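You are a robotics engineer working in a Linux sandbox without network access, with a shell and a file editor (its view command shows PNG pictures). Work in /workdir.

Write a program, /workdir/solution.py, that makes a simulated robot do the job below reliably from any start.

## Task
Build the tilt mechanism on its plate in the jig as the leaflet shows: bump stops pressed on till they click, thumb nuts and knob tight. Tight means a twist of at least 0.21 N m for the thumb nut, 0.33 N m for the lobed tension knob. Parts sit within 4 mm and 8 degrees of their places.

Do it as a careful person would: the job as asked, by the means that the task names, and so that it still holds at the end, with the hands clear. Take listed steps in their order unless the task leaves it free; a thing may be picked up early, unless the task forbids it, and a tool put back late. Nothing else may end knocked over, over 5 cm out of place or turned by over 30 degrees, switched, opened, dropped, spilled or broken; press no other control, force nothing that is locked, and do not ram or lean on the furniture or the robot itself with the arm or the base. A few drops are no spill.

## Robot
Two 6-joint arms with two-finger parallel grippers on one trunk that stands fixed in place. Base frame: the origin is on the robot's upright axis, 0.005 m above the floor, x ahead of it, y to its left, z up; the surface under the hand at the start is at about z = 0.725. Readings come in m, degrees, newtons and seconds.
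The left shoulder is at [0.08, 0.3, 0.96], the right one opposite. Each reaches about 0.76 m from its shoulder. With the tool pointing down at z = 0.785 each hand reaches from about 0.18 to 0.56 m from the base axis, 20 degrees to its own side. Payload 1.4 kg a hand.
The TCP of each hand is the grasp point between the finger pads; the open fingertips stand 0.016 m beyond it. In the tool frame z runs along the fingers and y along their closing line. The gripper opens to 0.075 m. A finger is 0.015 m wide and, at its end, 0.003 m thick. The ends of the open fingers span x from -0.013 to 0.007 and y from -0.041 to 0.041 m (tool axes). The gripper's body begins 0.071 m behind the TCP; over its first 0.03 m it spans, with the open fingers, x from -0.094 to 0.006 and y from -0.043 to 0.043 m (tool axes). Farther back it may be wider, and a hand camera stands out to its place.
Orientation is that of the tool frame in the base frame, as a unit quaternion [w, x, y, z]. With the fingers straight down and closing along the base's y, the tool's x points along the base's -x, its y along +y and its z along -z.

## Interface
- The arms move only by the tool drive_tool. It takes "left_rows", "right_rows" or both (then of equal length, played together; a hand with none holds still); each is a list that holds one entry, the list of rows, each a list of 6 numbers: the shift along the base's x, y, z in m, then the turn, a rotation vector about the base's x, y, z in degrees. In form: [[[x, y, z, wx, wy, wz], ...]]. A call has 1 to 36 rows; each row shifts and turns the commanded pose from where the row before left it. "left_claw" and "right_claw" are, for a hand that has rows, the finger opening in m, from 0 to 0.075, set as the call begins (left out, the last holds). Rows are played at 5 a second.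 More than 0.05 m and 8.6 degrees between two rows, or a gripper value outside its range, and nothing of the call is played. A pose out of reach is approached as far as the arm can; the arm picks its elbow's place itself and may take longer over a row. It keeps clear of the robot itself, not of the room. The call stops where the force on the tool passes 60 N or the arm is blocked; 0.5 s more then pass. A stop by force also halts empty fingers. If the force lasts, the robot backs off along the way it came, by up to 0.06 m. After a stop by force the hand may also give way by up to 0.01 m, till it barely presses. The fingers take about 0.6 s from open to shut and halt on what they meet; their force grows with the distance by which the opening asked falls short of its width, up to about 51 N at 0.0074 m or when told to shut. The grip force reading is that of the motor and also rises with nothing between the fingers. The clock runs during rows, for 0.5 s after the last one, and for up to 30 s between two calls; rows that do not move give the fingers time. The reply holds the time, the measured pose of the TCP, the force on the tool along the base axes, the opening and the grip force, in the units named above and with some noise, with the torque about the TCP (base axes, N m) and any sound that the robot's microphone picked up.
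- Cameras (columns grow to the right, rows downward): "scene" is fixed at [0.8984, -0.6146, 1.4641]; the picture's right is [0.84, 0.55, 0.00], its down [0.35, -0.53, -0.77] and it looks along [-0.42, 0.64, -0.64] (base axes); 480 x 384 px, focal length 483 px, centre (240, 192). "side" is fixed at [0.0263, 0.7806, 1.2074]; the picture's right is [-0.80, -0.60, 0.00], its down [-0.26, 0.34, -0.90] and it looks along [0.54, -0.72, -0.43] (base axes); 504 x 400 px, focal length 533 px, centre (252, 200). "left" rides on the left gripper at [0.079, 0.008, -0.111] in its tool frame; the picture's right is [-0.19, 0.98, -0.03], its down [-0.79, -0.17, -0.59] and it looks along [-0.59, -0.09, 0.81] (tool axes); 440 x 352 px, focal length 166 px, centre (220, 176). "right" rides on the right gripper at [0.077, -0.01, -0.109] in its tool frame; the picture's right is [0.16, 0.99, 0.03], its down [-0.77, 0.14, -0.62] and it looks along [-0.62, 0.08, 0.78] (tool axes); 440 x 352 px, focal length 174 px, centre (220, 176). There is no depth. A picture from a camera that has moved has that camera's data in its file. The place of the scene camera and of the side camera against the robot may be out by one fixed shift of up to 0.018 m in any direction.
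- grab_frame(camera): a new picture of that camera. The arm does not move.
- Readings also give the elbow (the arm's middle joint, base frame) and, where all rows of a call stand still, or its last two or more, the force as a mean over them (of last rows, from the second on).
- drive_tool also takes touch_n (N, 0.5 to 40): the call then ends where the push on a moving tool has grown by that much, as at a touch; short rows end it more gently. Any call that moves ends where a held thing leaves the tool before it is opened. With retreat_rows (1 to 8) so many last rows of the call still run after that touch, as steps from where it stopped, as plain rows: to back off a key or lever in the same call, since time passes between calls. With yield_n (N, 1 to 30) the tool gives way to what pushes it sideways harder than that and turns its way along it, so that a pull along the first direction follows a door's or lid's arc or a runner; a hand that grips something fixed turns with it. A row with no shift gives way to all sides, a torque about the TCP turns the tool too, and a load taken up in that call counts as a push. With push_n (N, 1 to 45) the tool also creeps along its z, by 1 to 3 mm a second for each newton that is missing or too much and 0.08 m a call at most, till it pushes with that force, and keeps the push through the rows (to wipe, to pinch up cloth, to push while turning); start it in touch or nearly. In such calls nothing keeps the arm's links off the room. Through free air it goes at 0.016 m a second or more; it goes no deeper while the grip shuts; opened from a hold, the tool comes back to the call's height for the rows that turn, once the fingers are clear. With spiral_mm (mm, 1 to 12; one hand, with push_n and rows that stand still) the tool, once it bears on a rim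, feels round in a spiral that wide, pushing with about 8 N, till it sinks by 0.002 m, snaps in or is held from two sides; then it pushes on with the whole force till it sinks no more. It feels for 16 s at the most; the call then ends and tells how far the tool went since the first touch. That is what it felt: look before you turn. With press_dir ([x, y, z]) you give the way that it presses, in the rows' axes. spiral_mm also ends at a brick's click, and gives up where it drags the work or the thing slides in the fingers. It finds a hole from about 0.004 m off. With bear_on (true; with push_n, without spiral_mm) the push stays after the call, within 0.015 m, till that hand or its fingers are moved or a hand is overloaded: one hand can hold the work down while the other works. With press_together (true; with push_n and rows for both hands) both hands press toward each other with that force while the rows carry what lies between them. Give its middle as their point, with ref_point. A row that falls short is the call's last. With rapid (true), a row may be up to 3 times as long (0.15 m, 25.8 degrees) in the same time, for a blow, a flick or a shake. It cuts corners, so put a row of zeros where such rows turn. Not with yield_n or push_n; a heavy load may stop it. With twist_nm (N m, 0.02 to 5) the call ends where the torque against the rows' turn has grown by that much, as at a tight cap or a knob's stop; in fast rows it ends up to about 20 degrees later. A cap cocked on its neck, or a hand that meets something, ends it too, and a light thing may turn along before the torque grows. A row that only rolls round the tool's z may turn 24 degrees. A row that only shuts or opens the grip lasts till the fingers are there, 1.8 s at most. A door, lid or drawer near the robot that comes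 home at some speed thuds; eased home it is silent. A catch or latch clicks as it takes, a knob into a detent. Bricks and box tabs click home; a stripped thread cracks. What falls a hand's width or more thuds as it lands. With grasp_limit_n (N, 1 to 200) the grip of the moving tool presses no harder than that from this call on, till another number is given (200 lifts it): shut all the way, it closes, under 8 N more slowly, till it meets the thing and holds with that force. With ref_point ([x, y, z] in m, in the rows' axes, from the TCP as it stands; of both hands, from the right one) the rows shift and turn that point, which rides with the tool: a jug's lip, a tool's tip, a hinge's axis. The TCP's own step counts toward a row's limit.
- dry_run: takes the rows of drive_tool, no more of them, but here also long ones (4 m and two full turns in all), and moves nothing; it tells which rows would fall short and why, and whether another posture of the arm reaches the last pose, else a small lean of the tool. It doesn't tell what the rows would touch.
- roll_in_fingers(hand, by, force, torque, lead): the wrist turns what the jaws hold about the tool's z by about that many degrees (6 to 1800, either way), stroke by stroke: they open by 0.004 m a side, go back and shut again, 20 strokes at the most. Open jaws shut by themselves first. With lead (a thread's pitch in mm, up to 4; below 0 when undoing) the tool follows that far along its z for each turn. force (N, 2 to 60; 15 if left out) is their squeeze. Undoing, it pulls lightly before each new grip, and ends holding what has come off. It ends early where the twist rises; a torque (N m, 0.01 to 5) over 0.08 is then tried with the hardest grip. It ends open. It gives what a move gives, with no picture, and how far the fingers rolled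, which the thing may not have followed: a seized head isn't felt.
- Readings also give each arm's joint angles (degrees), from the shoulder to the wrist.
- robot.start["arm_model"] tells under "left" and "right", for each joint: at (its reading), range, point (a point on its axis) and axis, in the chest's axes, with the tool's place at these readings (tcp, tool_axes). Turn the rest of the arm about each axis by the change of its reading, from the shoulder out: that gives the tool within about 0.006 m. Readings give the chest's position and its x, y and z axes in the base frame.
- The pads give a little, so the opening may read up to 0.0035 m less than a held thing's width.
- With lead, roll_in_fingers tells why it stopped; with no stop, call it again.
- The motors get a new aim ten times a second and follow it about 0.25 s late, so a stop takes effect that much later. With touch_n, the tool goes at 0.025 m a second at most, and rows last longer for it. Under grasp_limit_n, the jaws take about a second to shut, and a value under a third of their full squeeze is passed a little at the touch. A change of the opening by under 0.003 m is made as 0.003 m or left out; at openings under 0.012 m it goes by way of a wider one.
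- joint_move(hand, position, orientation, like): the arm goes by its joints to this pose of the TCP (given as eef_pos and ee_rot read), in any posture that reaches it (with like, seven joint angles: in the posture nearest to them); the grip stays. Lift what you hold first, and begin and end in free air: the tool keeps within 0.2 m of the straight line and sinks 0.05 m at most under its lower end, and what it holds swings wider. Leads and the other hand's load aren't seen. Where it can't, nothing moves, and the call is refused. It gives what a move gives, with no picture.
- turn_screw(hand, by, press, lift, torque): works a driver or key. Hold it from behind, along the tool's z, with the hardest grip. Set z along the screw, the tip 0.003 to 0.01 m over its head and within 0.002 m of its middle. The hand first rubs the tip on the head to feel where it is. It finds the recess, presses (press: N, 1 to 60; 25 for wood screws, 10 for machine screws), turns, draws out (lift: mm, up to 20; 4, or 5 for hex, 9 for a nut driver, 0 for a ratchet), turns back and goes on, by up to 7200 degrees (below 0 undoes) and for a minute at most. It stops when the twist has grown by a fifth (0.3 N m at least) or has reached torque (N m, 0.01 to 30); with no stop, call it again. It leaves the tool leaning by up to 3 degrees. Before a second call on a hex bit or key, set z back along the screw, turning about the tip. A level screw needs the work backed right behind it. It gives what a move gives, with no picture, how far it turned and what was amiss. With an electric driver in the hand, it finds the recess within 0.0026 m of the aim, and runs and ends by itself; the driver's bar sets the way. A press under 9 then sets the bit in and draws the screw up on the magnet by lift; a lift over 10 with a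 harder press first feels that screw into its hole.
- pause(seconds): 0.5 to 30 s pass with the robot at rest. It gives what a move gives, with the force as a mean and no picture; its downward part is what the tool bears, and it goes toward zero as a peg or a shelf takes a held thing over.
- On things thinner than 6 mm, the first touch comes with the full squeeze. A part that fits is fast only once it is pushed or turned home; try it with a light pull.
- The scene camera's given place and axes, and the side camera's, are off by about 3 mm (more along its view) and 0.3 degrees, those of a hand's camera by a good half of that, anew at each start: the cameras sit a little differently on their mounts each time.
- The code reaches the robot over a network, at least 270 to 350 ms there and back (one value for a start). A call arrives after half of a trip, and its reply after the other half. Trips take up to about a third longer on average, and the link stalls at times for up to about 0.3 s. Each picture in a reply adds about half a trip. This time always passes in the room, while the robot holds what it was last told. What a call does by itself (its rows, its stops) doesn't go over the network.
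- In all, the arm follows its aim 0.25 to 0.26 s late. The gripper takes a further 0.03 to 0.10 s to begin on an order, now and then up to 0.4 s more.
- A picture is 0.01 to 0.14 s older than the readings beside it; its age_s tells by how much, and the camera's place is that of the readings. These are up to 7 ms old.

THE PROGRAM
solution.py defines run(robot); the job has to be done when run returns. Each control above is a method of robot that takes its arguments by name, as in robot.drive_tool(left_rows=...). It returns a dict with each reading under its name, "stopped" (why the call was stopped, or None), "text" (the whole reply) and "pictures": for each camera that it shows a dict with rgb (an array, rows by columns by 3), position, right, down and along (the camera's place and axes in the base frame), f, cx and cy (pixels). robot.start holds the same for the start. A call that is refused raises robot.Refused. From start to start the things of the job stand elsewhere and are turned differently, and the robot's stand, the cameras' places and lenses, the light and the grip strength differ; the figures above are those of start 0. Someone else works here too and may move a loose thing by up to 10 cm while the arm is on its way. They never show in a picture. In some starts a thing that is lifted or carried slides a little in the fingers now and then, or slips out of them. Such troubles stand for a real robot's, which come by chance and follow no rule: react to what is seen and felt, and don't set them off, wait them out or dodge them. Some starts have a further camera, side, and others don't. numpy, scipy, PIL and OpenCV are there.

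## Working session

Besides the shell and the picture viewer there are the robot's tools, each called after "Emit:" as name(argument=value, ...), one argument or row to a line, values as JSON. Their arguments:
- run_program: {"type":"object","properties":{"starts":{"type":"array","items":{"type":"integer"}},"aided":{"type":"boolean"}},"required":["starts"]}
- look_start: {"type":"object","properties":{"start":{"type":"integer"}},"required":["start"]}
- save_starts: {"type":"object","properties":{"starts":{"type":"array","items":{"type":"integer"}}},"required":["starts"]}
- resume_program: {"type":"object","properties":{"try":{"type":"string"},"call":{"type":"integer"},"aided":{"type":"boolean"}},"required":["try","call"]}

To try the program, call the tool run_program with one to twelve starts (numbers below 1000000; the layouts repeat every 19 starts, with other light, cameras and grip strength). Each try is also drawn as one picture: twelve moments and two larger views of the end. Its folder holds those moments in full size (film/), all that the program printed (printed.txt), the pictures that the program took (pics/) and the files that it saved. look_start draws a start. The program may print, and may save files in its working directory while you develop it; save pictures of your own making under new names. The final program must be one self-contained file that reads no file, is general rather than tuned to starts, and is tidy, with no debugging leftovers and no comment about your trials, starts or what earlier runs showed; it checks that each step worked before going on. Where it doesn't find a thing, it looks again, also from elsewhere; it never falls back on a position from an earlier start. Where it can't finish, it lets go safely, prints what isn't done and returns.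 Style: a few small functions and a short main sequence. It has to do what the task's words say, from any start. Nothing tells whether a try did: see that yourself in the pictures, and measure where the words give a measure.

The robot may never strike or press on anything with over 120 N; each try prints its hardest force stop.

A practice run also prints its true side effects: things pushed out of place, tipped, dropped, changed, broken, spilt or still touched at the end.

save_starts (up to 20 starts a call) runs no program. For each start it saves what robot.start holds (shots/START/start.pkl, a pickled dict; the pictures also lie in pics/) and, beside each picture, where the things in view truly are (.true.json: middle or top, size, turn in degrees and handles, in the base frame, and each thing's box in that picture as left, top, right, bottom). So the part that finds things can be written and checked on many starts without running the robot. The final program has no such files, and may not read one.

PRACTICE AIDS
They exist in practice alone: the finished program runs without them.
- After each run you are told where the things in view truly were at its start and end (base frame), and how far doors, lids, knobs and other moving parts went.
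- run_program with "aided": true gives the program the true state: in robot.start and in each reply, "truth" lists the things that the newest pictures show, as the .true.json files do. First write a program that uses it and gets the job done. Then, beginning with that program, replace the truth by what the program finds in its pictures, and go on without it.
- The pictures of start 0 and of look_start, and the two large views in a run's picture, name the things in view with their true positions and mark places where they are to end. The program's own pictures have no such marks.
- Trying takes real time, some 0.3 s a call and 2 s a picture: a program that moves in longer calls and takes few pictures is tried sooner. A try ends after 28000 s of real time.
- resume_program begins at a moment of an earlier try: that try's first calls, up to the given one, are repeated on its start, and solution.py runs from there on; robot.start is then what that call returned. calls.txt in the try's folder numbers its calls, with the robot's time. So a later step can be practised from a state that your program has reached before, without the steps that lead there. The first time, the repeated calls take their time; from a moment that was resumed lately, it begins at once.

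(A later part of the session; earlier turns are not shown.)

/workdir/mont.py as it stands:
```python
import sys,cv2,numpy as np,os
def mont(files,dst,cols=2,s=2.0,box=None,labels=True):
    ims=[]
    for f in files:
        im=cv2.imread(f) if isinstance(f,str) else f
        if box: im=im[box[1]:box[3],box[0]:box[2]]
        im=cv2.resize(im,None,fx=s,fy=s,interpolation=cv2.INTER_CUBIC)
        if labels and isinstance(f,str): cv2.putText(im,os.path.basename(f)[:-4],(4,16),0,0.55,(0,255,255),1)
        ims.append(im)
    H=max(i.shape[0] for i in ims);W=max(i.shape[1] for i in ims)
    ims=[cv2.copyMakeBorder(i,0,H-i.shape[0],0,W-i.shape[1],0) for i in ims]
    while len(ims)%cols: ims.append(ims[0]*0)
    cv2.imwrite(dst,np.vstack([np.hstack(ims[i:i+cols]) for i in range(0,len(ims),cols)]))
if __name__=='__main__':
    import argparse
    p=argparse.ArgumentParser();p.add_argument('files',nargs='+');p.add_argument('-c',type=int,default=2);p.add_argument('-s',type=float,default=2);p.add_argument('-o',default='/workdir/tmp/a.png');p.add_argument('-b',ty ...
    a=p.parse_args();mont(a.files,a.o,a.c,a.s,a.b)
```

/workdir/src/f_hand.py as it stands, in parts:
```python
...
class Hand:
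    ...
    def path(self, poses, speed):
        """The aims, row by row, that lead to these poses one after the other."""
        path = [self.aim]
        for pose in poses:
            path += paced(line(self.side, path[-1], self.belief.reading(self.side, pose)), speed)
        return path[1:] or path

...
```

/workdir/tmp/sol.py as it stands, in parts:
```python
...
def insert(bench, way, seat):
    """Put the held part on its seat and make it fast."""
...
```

View /workdir/runs/028_start115/film.png

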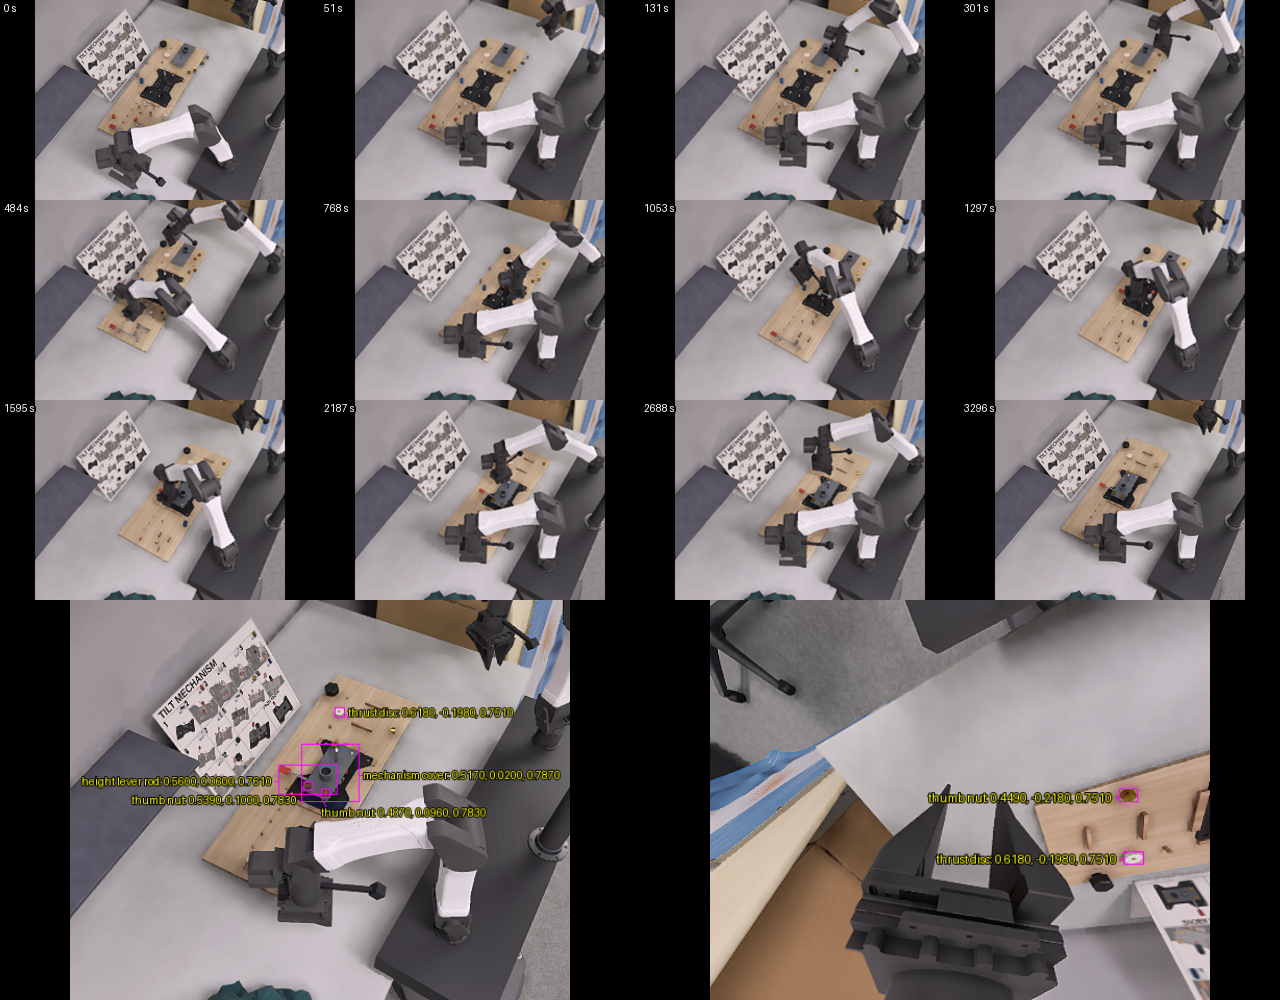

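```bash
cd /workdir && python3 - <<'E'
import glob,cv2,numpy as np,sys,os
sys.path.insert(0,'.')
from mont import mont
ims=[]
for s in range(110,120):
    f=sorted(glob.glob(f'runs/028_start{s}/film/*.png'))[-1];im=cv2.imread(f);print(s,im.shape,len(os.listdir(f'runs/028_start{s}/pics')))
    cv2.putText(im,str(s),(4,20),0,.7,(0,255,255),2);ims.append(im)
mont(ims,'tmp/a.png',4,1)
E
grep -n "twist_nm" runs/028_start110/calls.txt | tail -3 | cut -c1-200; tail -90 runs/028_start110/calls.txt | cut -c1-110 | head -50
```

```text
110 (400, 640, 3) 510
111 (400, 640, 3) 574
112 (400, 640, 3) 532
113 (400, 640, 3) 538
114 (400, 640, 3) 604
115 (400, 640, 3) 856
116 (400, 640, 3) 554
117 (400, 640, 3) 544
118 (400, 640, 3) 534
119 (400, 640, 3) 592
1031 2515.8 s drive_tool
1032 2522.1 s drive_tool
1033 2530.1 s drive_tool
1034 2530.4 s grab_frame
1035 2532.8 s drive_tool
1036 2534.4 s drive_tool
1037 2540.6 s drive_tool
1038 2548.8 s drive_tool
1039 2549.1 s grab_frame
1040 2551.4 s drive_tool
1041 2557.6 s drive_tool
1042 2565.9 s drive_tool
1043 2566.2 s grab_frame
1044 2568.5 s drive_tool
1045 2570.7 s drive_tool
1046 2572.9 s drive_tool
1047 2574.5 s drive_tool
1048 2580.7 s drive_tool
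1049 2589.0 s drive_tool
1050 2589.2 s grab_frame
1051 2591.6 s drive_tool
1052 2593.8 s drive_tool
1053 2595.4 s drive_tool
1054 2602.4 s drive_tool
1055 2610.7 s drive_tool
1056 2611.0 s grab_frame
1057 2612.7 s drive_tool
1058 2619.0 s drive_tool
1059 2627.0 s drive_tool
1060 2627.3 s grab_frame
1061 2629.2 s drive_tool
1062 2635.5 s drive_tool
1063 2643.7 s drive_tool
1064 2644.0 s grab_frame
1065 2645.8 s drive_tool
1066 2652.0 s drive_tool
1067 2660.3 s drive_tool
1068 2660.5 s grab_frame
1069 2662.9 s drive_tool
1070 2664.5 s drive_tool
1071 2667.9 s drive_tool
1072 2671.9 s drive_tool
1073 2672.2 s grab_frame
1074 2674.0 s drive_tool
1075 2675.0 s drive_tool
1076 2676.0 s drive_tool
1077 2677.6 s drive_tool
1078 2680.2 s drive_tool
1079 2681.7 s drive_tool
1080 2681.9 s grab_frame
```

View /workdir/tmp/a.png

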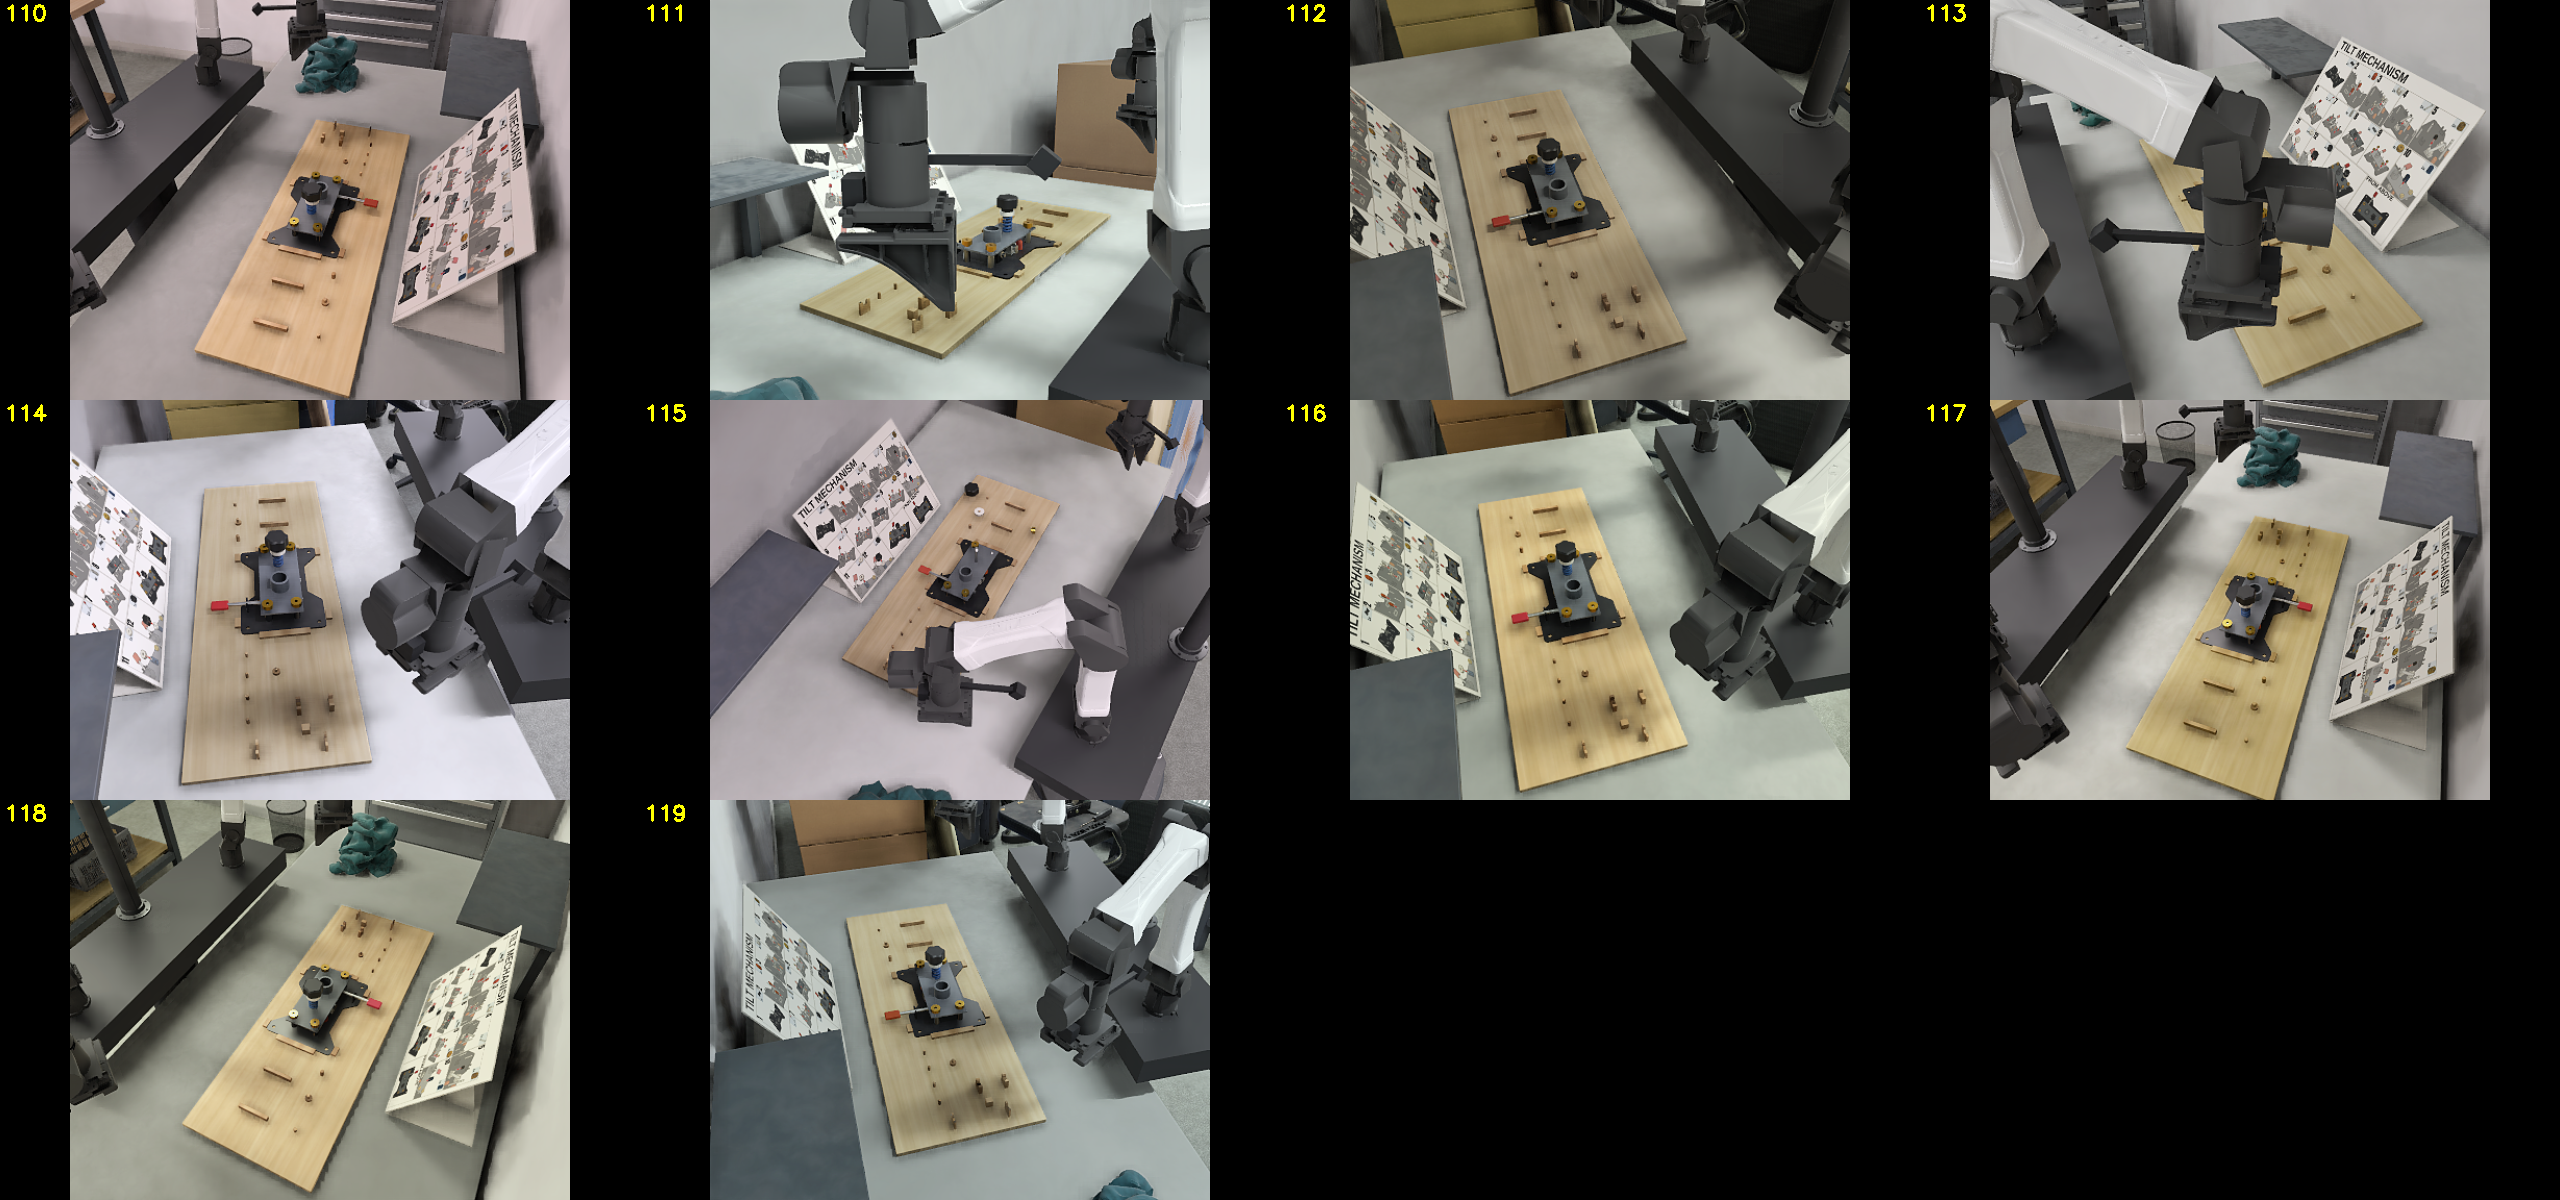

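```bash
cd /workdir && ls runs/028_start113/pics/*.png | sed 's/.*\///' | sort -n | tail -8 | tr '\n' ' '; echo; python3 - <<'E'
import glob,os
T={int(l.split()[0]):l.split()[1] for l in open('/workdir/runs/028_start115/calls.txt') if l[0].isdigit()}
print(' '.join('%d%s@%d'%(n,s[0],float(T.get(n,0))) for n,s in sorted((int(os.path.basename(f).split('_')[0]),os.path.basename(f).split('_')[1]) for f in glob.glob('/workdir/runs/028_start115/pics/*.png'))))
E
python3 mont.py $(ls runs/028_start113/pics/*.png | awk -F/ '{print $NF" "$0}' | sort -n | tail -6 | cut -d' ' -f2) -c 3 -s 1.3
```

```text
1185_right.png 1189_right.png 1193_right.png 1203_right.png 1206_left.png 1210_right.png 1233_left.png 1239_right.png 
0l@0 0r@0 0s@0 0s@0 3l@5 6l@11 9l@14 11l@16 13l@19 16l@26 18l@30 21l@33 23l@36 26l@41 28l@44 31l@50 33l@53 37r@58 40r@61 42r@64 45r@72 47r@75 50r@78 52r@81 55r@115 57r@123 60r@128 62r@131 65r@138 67r@141 70r@148 73r@151 76r@156 84r@170 86r@173 88r@176 91r@179 93r@181 95r@186 98r@190 100r@193 103r@197 105r@200 107r@203 110r@207 112r@211 114r@214 118l@220 120l@222 122l@256 124l@267 127l@272 129l@275 131l@277 133l@284 136l@288 138l@291 140l@295 142l@300 144l@303 148r@311 150r@313 154r@322 157r@327 161r@335 168r@350 171r@362 174r@366 178r@373 182r@384 189r@396 193l@409 196l@414 199l@418 204l@438 211l@454 214l@459 217l@465 221l@474 225l@484 232l@496 236r@502 239r@507 242r@512 245r@517 253r@529 256l@534 261r@541 294l@595 300r@602 304l@607 306l@612 308l@616 310l@619 312l@622 314l@624 317l@627 319l@655 321l@662 323l@665 325l@668 327l@672 329l@676 332r@683 334r@688 337r@695 339r@702 341r@704 343r@708 345r@711 347r@716 349r@723 351r@728 353r@732 355r@737 357r@740 360r@747 363l@758 366l@763 369l@770 372l@779 387l@815 392l@825 396r@833 399r@840 404r@850 408r@859 423r@886 428r@900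 432l@907 435l@913 438l@920 441l@928 451l@952 455l@963 458l@968 461l@973 464l@981 471l@994 475r@1000 478r@1006 481r@1011 484r@1016 490r@1031 501r@1053 504l@1058 507l@1063 510l@1071 513l@1077 524l@1097 527l@1102 530l@1109 533l@1116 536l@1121 548l@1147 551l@1154 554l@1162 557l@1169 560l@1174 567l@1190 569l@1192 572l@1197 576l@1207 579l@1212 590l@1234 593r@1244 596r@1249 599r@1256 602r@1261 615r@1290 618r@1300 621r@1307 624r@1314 627r@1319 634r@1335 636r@1338 639r@1343 644r@1354 647r@1361 658r@1385 661l@1390 664l@1395 667l@1406 671l@1415 683l@1438 686l@1454 689l@1459 692l@1464 695l@1469 709l@1513 712r@1531 715r@1535 718r@1553 721r@1563 729r@1593 740r@1636 743l@1654 746l@1658 751l@1670 755l@1675 765l@1699 771l@1715 776l@1732 781l@1748 786l@1768 792l@1790 797l@1810 803l@1830 807l@1850 817l@1890 820l@1895 823l@1903 826l@1907 830l@1911 841l@1933 848l@1948 853l@1962 858l@1973 863l@1994 868l@2005 874l@2028 879l@2039 884l@2056 895l@2087 898r@2100 901r@2109 906r@2121 909r@2130 920r@2164 930r@2196 939r@2219 948r@2240 958r@2277 967r@2301 976r@2321 987r@2337 997r@2354 1008r@2371 1019r@2388 1029r@2402 1037r@2432 1039r@2436 1041r@2440 1044r@2446 1046r@2451 1048r@2458 1050r@2462 1052r@2470 1054r@2474 1056r@2487 1058r@2489 1060r@2502 1062r@2505 1064r@2517 1066r@2520 1068r@2533 1071l@2537 1073l@2550 1075l@2552 1077l@2565 1079l@2568 1081l@2573 1083l@2580 1085l@2587 1087l@2592 1089l@2605 1091l@2608 1093l@2615 1095l@2623 1099r@2638 1102r@2644 1106r@2660 1109r@2670 1118r@2681 1123r@2688 1127r@2695 1131r@2700 1135r@2705 1140r@2716 1145r@2722 1152r@2732 1157r@2741 1162r@2747 1166r@2754 1172r@2764 1176r@2768 1189r@2803 1193r@2810 1195r@2814 1197r@2817 1199r@2820 1201r@2823 1203r@2825 1205r@2828 1207r@2831 1209r@2835 1211r@2838 1213r@2840 1215r@2843 1217r@2845 1220l@2852 1222l@2856 1224l@2859 1226l@2862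 1228l@2865 1230l@2867 1232l@2882 1234l@2887 1236l@2892 1238l@2896 1240l@2899 1242l@2901 1244l@2904 1246l@2906 1248l@2909 1250l@2913 1252l@2918 1254l@2920 1256l@2924 1258l@2926 1260l@2928 1262l@2933 1264l@2938 1266l@2941 1268l@2943 1270l@2945 1272l@2948 1276r@2955 1278r@2959 1280r@2962 1282r@2965 1284r@2968 1286r@2970 1288r@2985 1290r@2991 1292r@3005 1294r@3016 1296r@3023 1298r@3027 1300r@3031 1303l@3034 1305l@3037 1307l@3039 1309l@3042 1311l@3045 1313l@3049 1315l@3053 1317l@3056 1319l@3059 1321l@3062 1323l@3064 1325l@3069 1327l@3073 1329l@3076 1332r@3078 1334r@3081 1336r@3083 1338r@3086 1340r@3090 1342r@3094 1344r@3097 1346r@3100 1348r@3103 1350r@3105 1352r@3119 1354r@3123 1356r@3126 1360l@3131 1363r@3136 1365r@3140 1367r@3144 1369r@3147 1371r@3150 1373r@3153 1375r@3155 1377r@3158 1379r@3161 1381r@3165 1383r@3168 1385r@3170 1387r@3172 1389r@3175 1391r@3178 1393r@3182 1396l@3189 1398l@3192 1400l@3194 1402l@3196 1404l@3210 1406l@3216 1408l@3226 1410l@3229 1412l@3235 1414l@3238 1416l@3241 1418l@3244 1420l@3246 1422l@3250 1424l@3253 1426l@3256 1428l@3260 1430l@3263 1432l@3266 1434l@3269 1436l@3272 1439l@3275 1441l@3280 1443l@3281 1445l@3286 1447l@3288 1450r@0 1452r@0 1454r@0 1456r@0 1458r@0 1460r@0 1462r@0 1464r@0 1466r@0 1468r@0 1470r@0 1472r@0 1474r@0 1477l@0 1480l@0 1484r@0 1513l@0 1518r@0
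```

View /workdir/tmp/a.png

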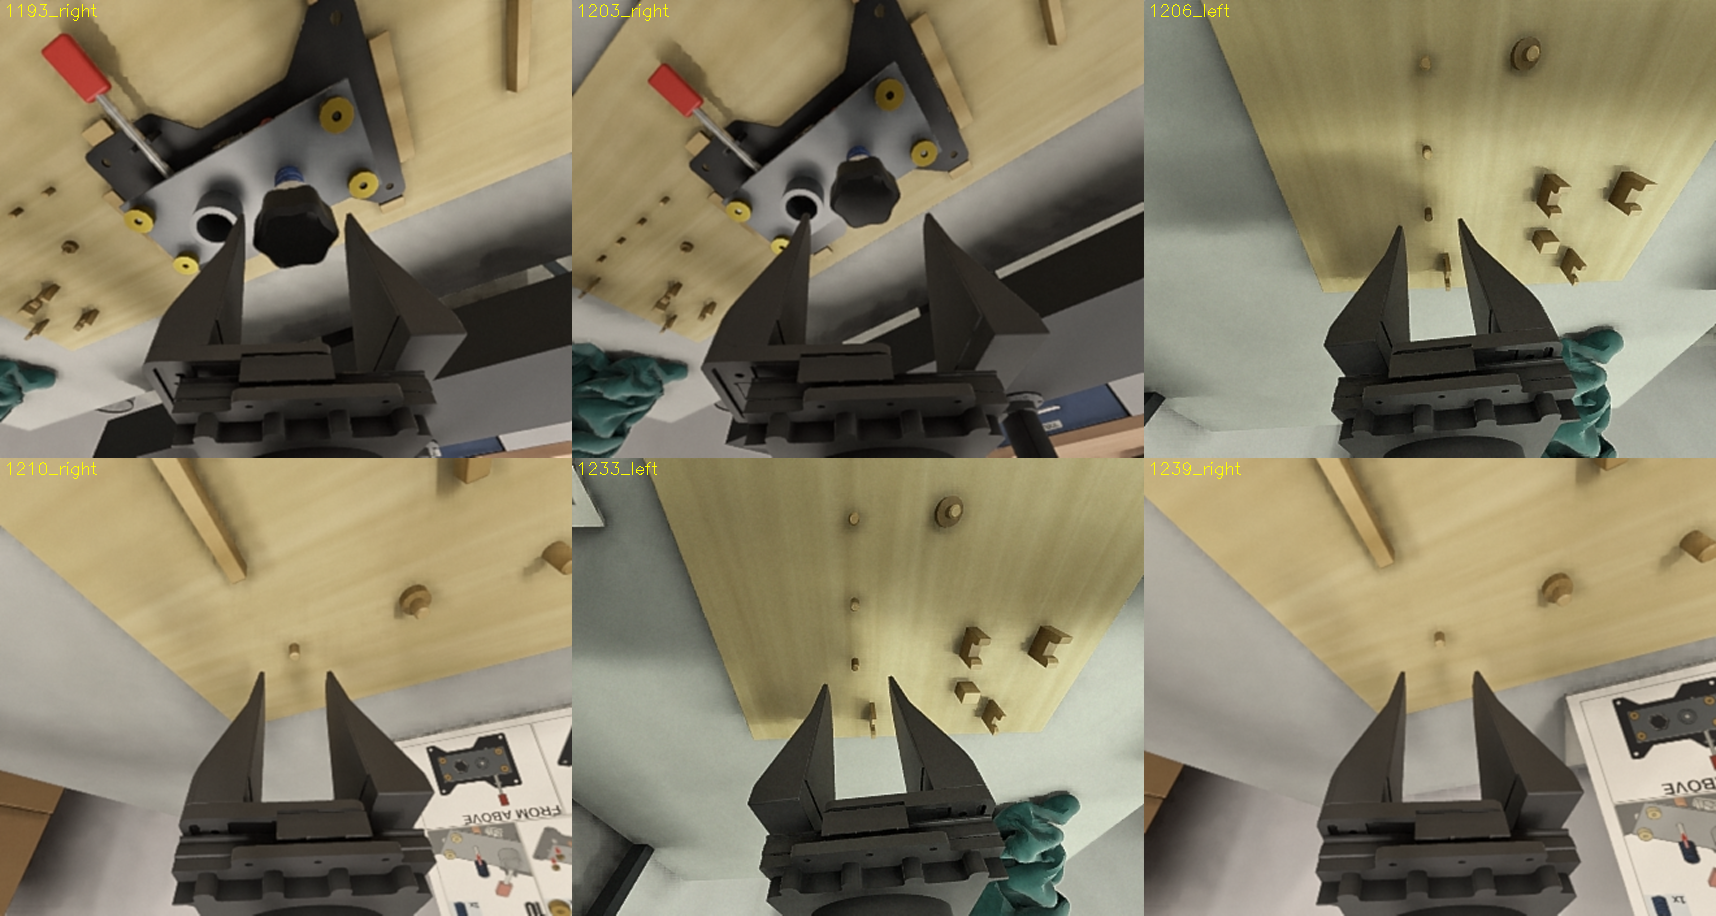

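```bash
cd /workdir && python3 dev/pm tmp/pics115/pics 5 1.7 898 901 906 909 920 930 939 948 958 967 976 987 997 1008 1019 1029 1037 1099 1102 1106
```

```text
(no output)
```

View /workdir/tmp/a.png

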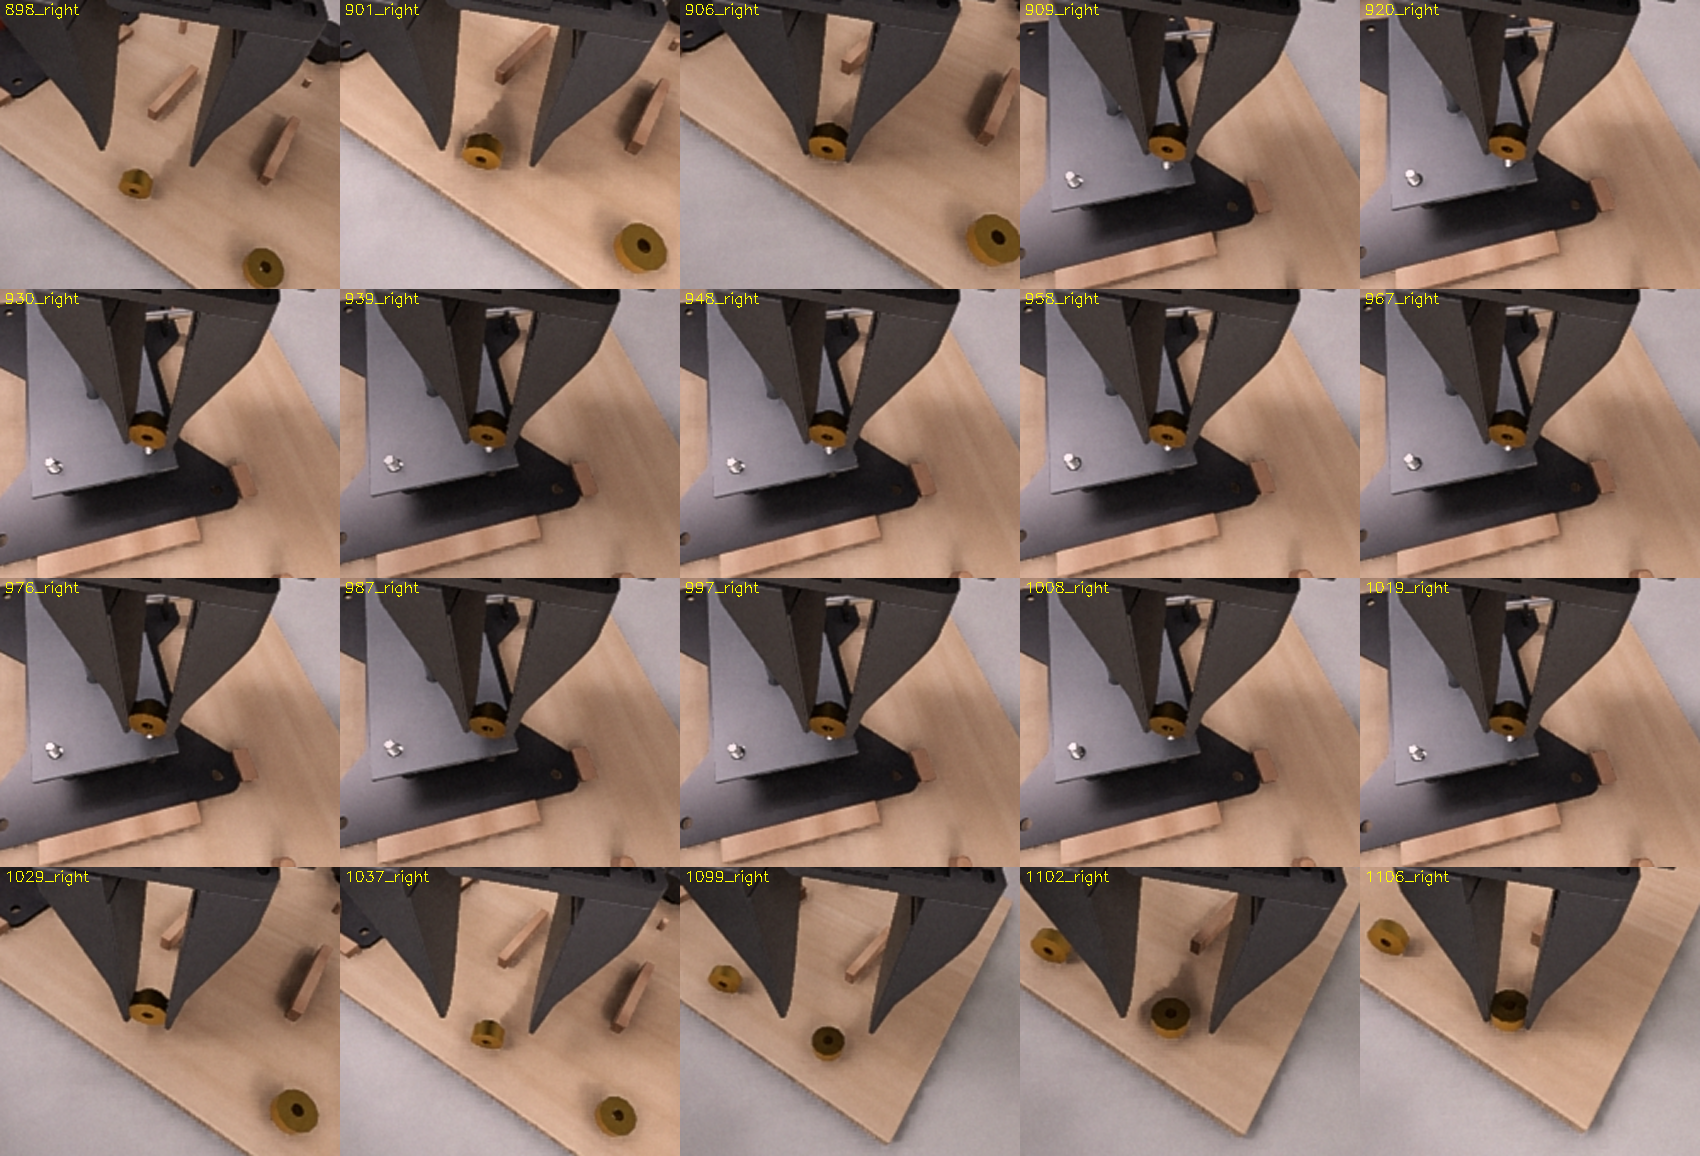

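```bash
cd /workdir && python3 dev/pm tmp/pics115/pics 5 1.7 70 73 76 84 150 154 157 161 168 171 174 178 182 189 1193 1248 1276 1360 1363 1393; cat dev/data.py; cat dev/off.py; ls shots | tr '\n' ' '; ls -d runs/*/views.pkl | tr '\n' ' '
```

```text
import os;os.environ['OMP_NUM_THREADS']=os.environ['OPENBLAS_NUM_THREADS']='1'
import sys,glob,pickle;sys.path[:0]=['/workdir/src','/workdir/dev','/workdir']
from h_find import *
from harness import load_calls
from mont import mont
import util
np.set_printoptions(precision=2,suppress=True,linewidth=200)
KINDS=EASIEST_FIRST;BYNAME={k.name:k for k in KINDS};COUNT={k:sum(s.kind is k for s in SEATS) for k in KINDS}
def load_views(run,want=lambda d:True):
    out=[];f=open(run+'/views.pkl','rb')
    while True:
        try: d=pickle.load(f)
        except EOFError: return out
        if not want(d): continue
        p=d.pop('pic');v=View(dict(p,rgb=cv2.imdecode(p['rgb'],1)),d['pose']);v.truth=None;v.__dict__.update(d);s=d['jig'][4]
        out.append(v.without([carry(d['tool'],so/s) for so in fingers_shown(d['gap']*s)]))
def things(views):
    "distinct true things seen in these views, latest first"
    out=[]
    for v in views[::-1]:
        for t in v.truth or []:
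            if not any(t['name']==o['name'] and norm(np.subtract(t['centre'],o['centre']))<.012 for o in out): out.append(t)
    return out
LEVER_MID=np.array([29,353.3,19.5])
def true_frame(T,s):
    N={t['name']:t for t in T};lv=N['height lever rod'];c=1e3*np.array(lv['centre']);yaw=(lv['yaw']+90+90)%180-90
    if 'thrust disc' in N:
        y=heading_of(c-1e3*np.array(N['thrust disc']['centre']))-heading_of(LEVER_MID-[92,-235,0])
        if abs(y-yaw)<1.2: yaw=y
    return shift(c)@turn(Z,yaw)@shift(-LEVER_MID*s)
def true_parts(views):
    T=things(views);s=views[-1].jig[4];J=true_frame(T,s)
    return [dict(t,mid=carry(inv(J),1e3*np.array(t['centre']))/s,yawj=t['yaw']-turn_of(J)[2]) for t in T]
def crop(v,p,half=30,K=4,flip=True,marks=()):
    c=v.project(np.asarray(p,float));M=np.float32([[K,0,(half-c[0])*K],[0,K,(half-c[1])*K]])
    im=cv2.warpAffine(np.uint8(v.rgb[...,::-1]),M,(2*half*K,)*2,flags=cv2.INTER_CUBIC)
    for pts,col in marks:
        for q in (v.project(pts)-c+half)*K: cv2.circle(im,tuple((q*8).round().astype(int)),4,col,-1,cv2.LINE_AA,3)
    return im[::-1,::-1].copy() if flip else im
def label(im,t): cv2.putText(im,str(t),(2,11),0,.4,(0,0,0),3);cv2.putText(im,str(t),(2,11),0,.4,(0,255,255));return im
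def balance(V):
    for side in('left','right'):
        P=plan_points(np.arange(-230,-150,10.),np.arange(-400,400,10.),TABLE).reshape(-1,3)
        w=np.median(np.concatenate([sample(v.rgb,v.project(P))[v.shows(v.project(P))&(v.depth(P)>30)] for v in V if v.side==side]),0)
        for v in V:
            if v.side==side: v.hand=type('H',(),dict(white=w))
    return V
STARTS=[0,3,4,5,7,8,9,10,13,14,16,18]
"offline planner work: load('027_start48/ck_survey')"
import sys;sys.path.insert(0,'/workdir/dev')
import exp
from exp import *
exp.log=lambda *a:None
def load(ck): return pickle.load(open('/workdir/runs/'+ck+'.pkl','rb'))[0]
0 1 10 105 11 12 13 14 15 16 17 18 2 21 24 27 28 3 32 4 40 43 46 47 5 51 59 6 62 65 66 7 70 78 8 81 84 85 89 9 runs/010_start0/views.pkl runs/010_start10/views.pkl runs/010_start13/views.pkl runs/010_start14/views.pkl runs/010_start16/views.pkl runs/010_start18/views.pkl runs/010_start3/views.pkl runs/010_start4/views.pkl runs/010_start5/views.pkl runs/010_start7/views.pkl runs/010_start8/views.pkl runs/010_start9/views.pkl runs/011_start0/views.pkl runs/011_start1/views.pkl runs/011_start10/views.pkl runs/011_start18/views.pkl runs/011_start4/views.pkl runs/011_start5/views.pkl runs/011_start7/views.pkl runs/013_start0/views.pkl runs/013_start10/views.pkl runs/013_start18/views.pkl runs/013_start21/views.pkl runs/013_start25/views.pkl runs/013_start27/views.pkl runs/013_start3/views.pkl runs/013_start30/views.pkl runs/013_start4/views.pkl runs/013_start7/views.pkl runs/014_start7/views.pkl runs/015_start1/views.pkl runs/015_start12/views.pkl runs/015_start13/views.pkl runs/015_start2/views.pkl runs/015_start33/views.pkl runs/015_start34/views.pkl runs/015_start35/views.pkl runs/015_start36/views.pkl runs/015_start5/views.pkl runs/015_start9/views.pkl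 runs/016_start19/views.pkl runs/016_start22/views.pkl runs/016_start23/views.pkl runs/016_start25/views.pkl runs/016_start26/views.pkl runs/016_start27/views.pkl runs/016_start29/views.pkl runs/016_start30/views.pkl runs/016_start32/views.pkl runs/016_start37/views.pkl runs/018_start32/views.pkl runs/018_start51/views.pkl runs/018_start62/views.pkl runs/018_start70/views.pkl runs/018_start89/views.pkl runs/019_start20/views.pkl runs/019_start21/views.pkl runs/019_start23/views.pkl runs/019_start24/views.pkl runs/019_start28/views.pkl runs/019_start31/views.pkl runs/019_start32/views.pkl runs/019_start52/views.pkl runs/019_start53/views.pkl runs/019_start54/views.pkl runs/020_start19/views.pkl runs/020_start21/views.pkl runs/020_start23/views.pkl runs/020_start27/views.pkl runs/020_start29/views.pkl runs/020_start31/views.pkl runs/020_start32/views.pkl runs/020_start36/views.pkl runs/020_start50/views.pkl runs/020_start53/views.pkl runs/021_start19/views.pkl runs/021_start21/views.pkl runs/021_start23/views.pkl runs/021_start31/views.pkl runs/021_start32/views.pkl runs/021_start50/views.pkl runs/022_start19/views.pkl runs/022_start21/views.pkl runs/022_start27/views.pkl runs/022_start31/views.pkl runs/022_start32/views.pkl runs/022_start53/views.pkl runs/023_start19/views.pkl runs/023_start21/views.pkl runs/023_start31/views.pkl runs/023_start43/views.pkl runs/023_start47/views.pkl runs/023_start51/views.pkl runs/023_start52/views.pkl runs/023_start55/views.pkl runs/023_start64/views.pkl runs/023_start73/views.pkl runs/026_start105/views.pkl runs/026_start20/views.pkl runs/026_start22/views.pkl runs/026_start25/views.pkl runs/026_start30/views.pkl runs/027_start39/views.pkl runs/027_start41/views.pkl runs/027_start42/views.pkl runs/027_start44/views.pkl runs/027_start46/views.pkl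 runs/027_start48/views.pkl runs/027_start49/views.pkl runs/027_start56/views.pkl runs/027_start72/views.pkl runs/027_start74/views.pkl 
```

View /workdir/tmp/a.png

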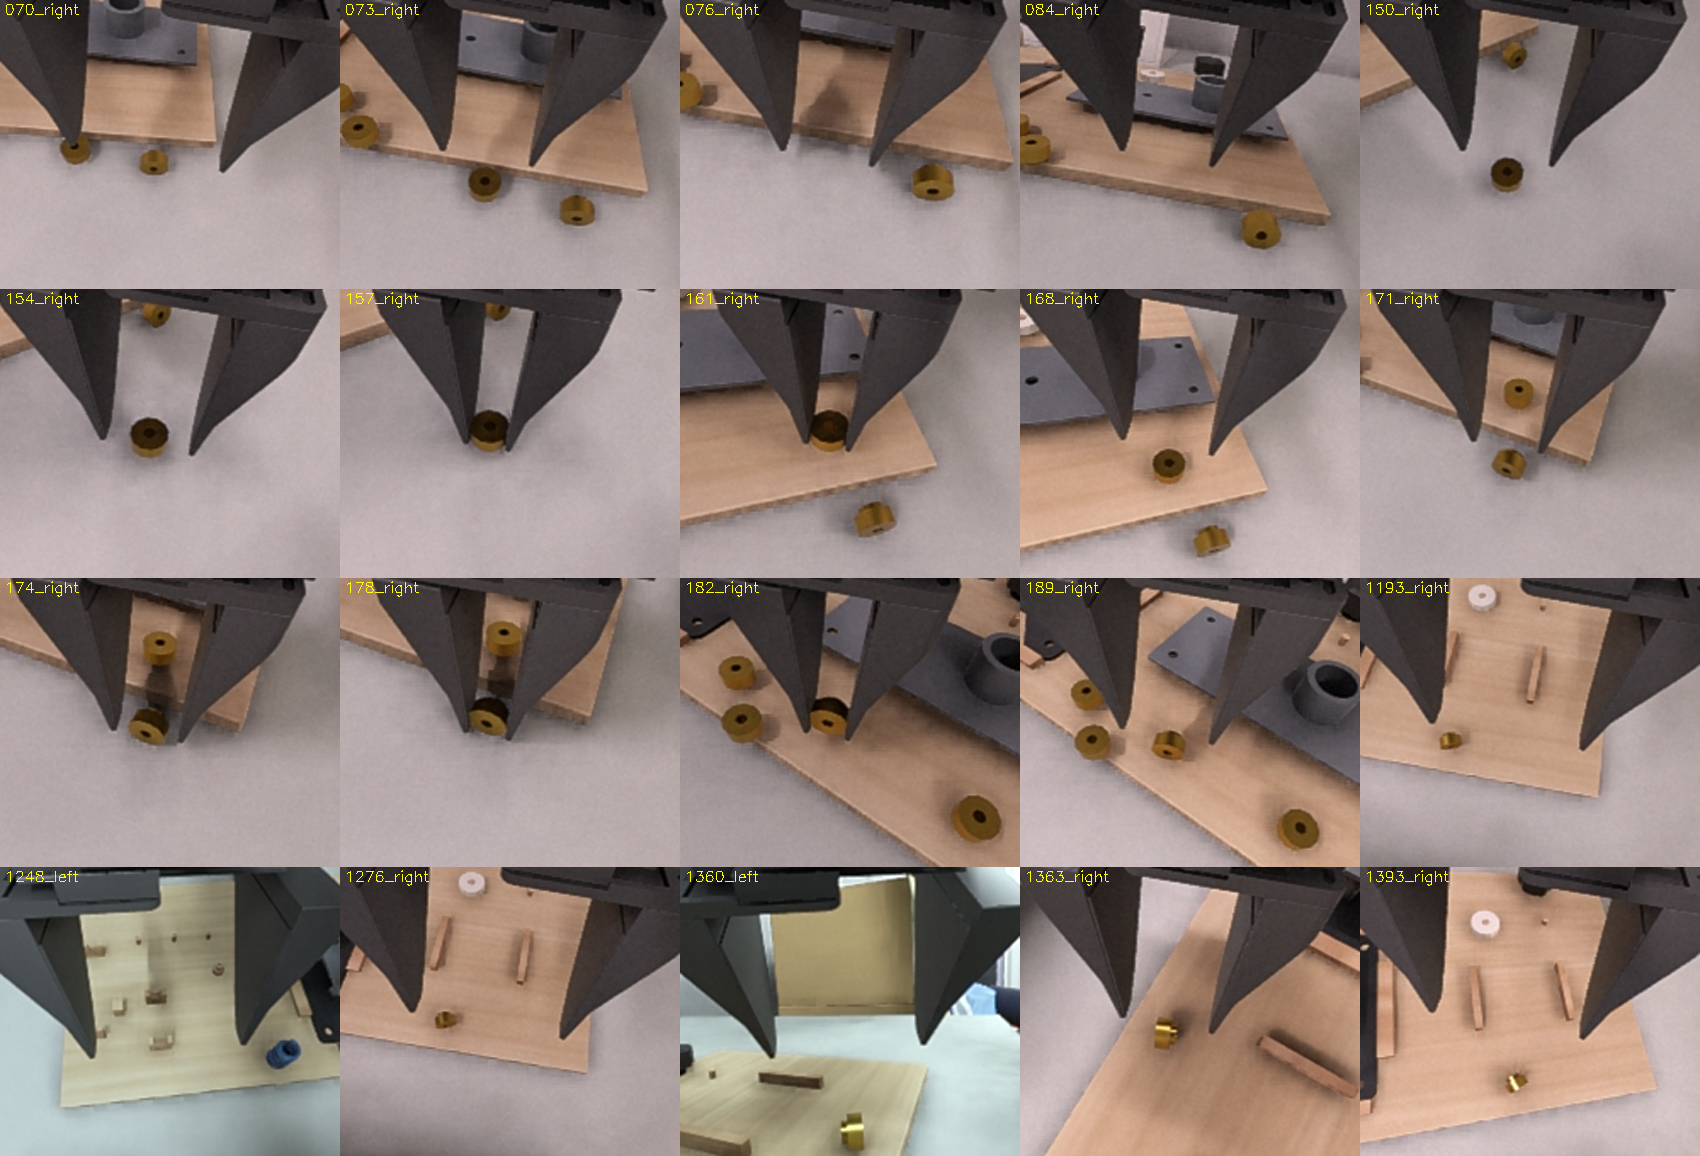

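Emit:
save_starts(
  starts=[115],
)

```text
shots/115: start.pkl, pics/000_scene.true.json, pics/000_right.true.json, pics/000_left.true.json, pics/000_side.true.json
```

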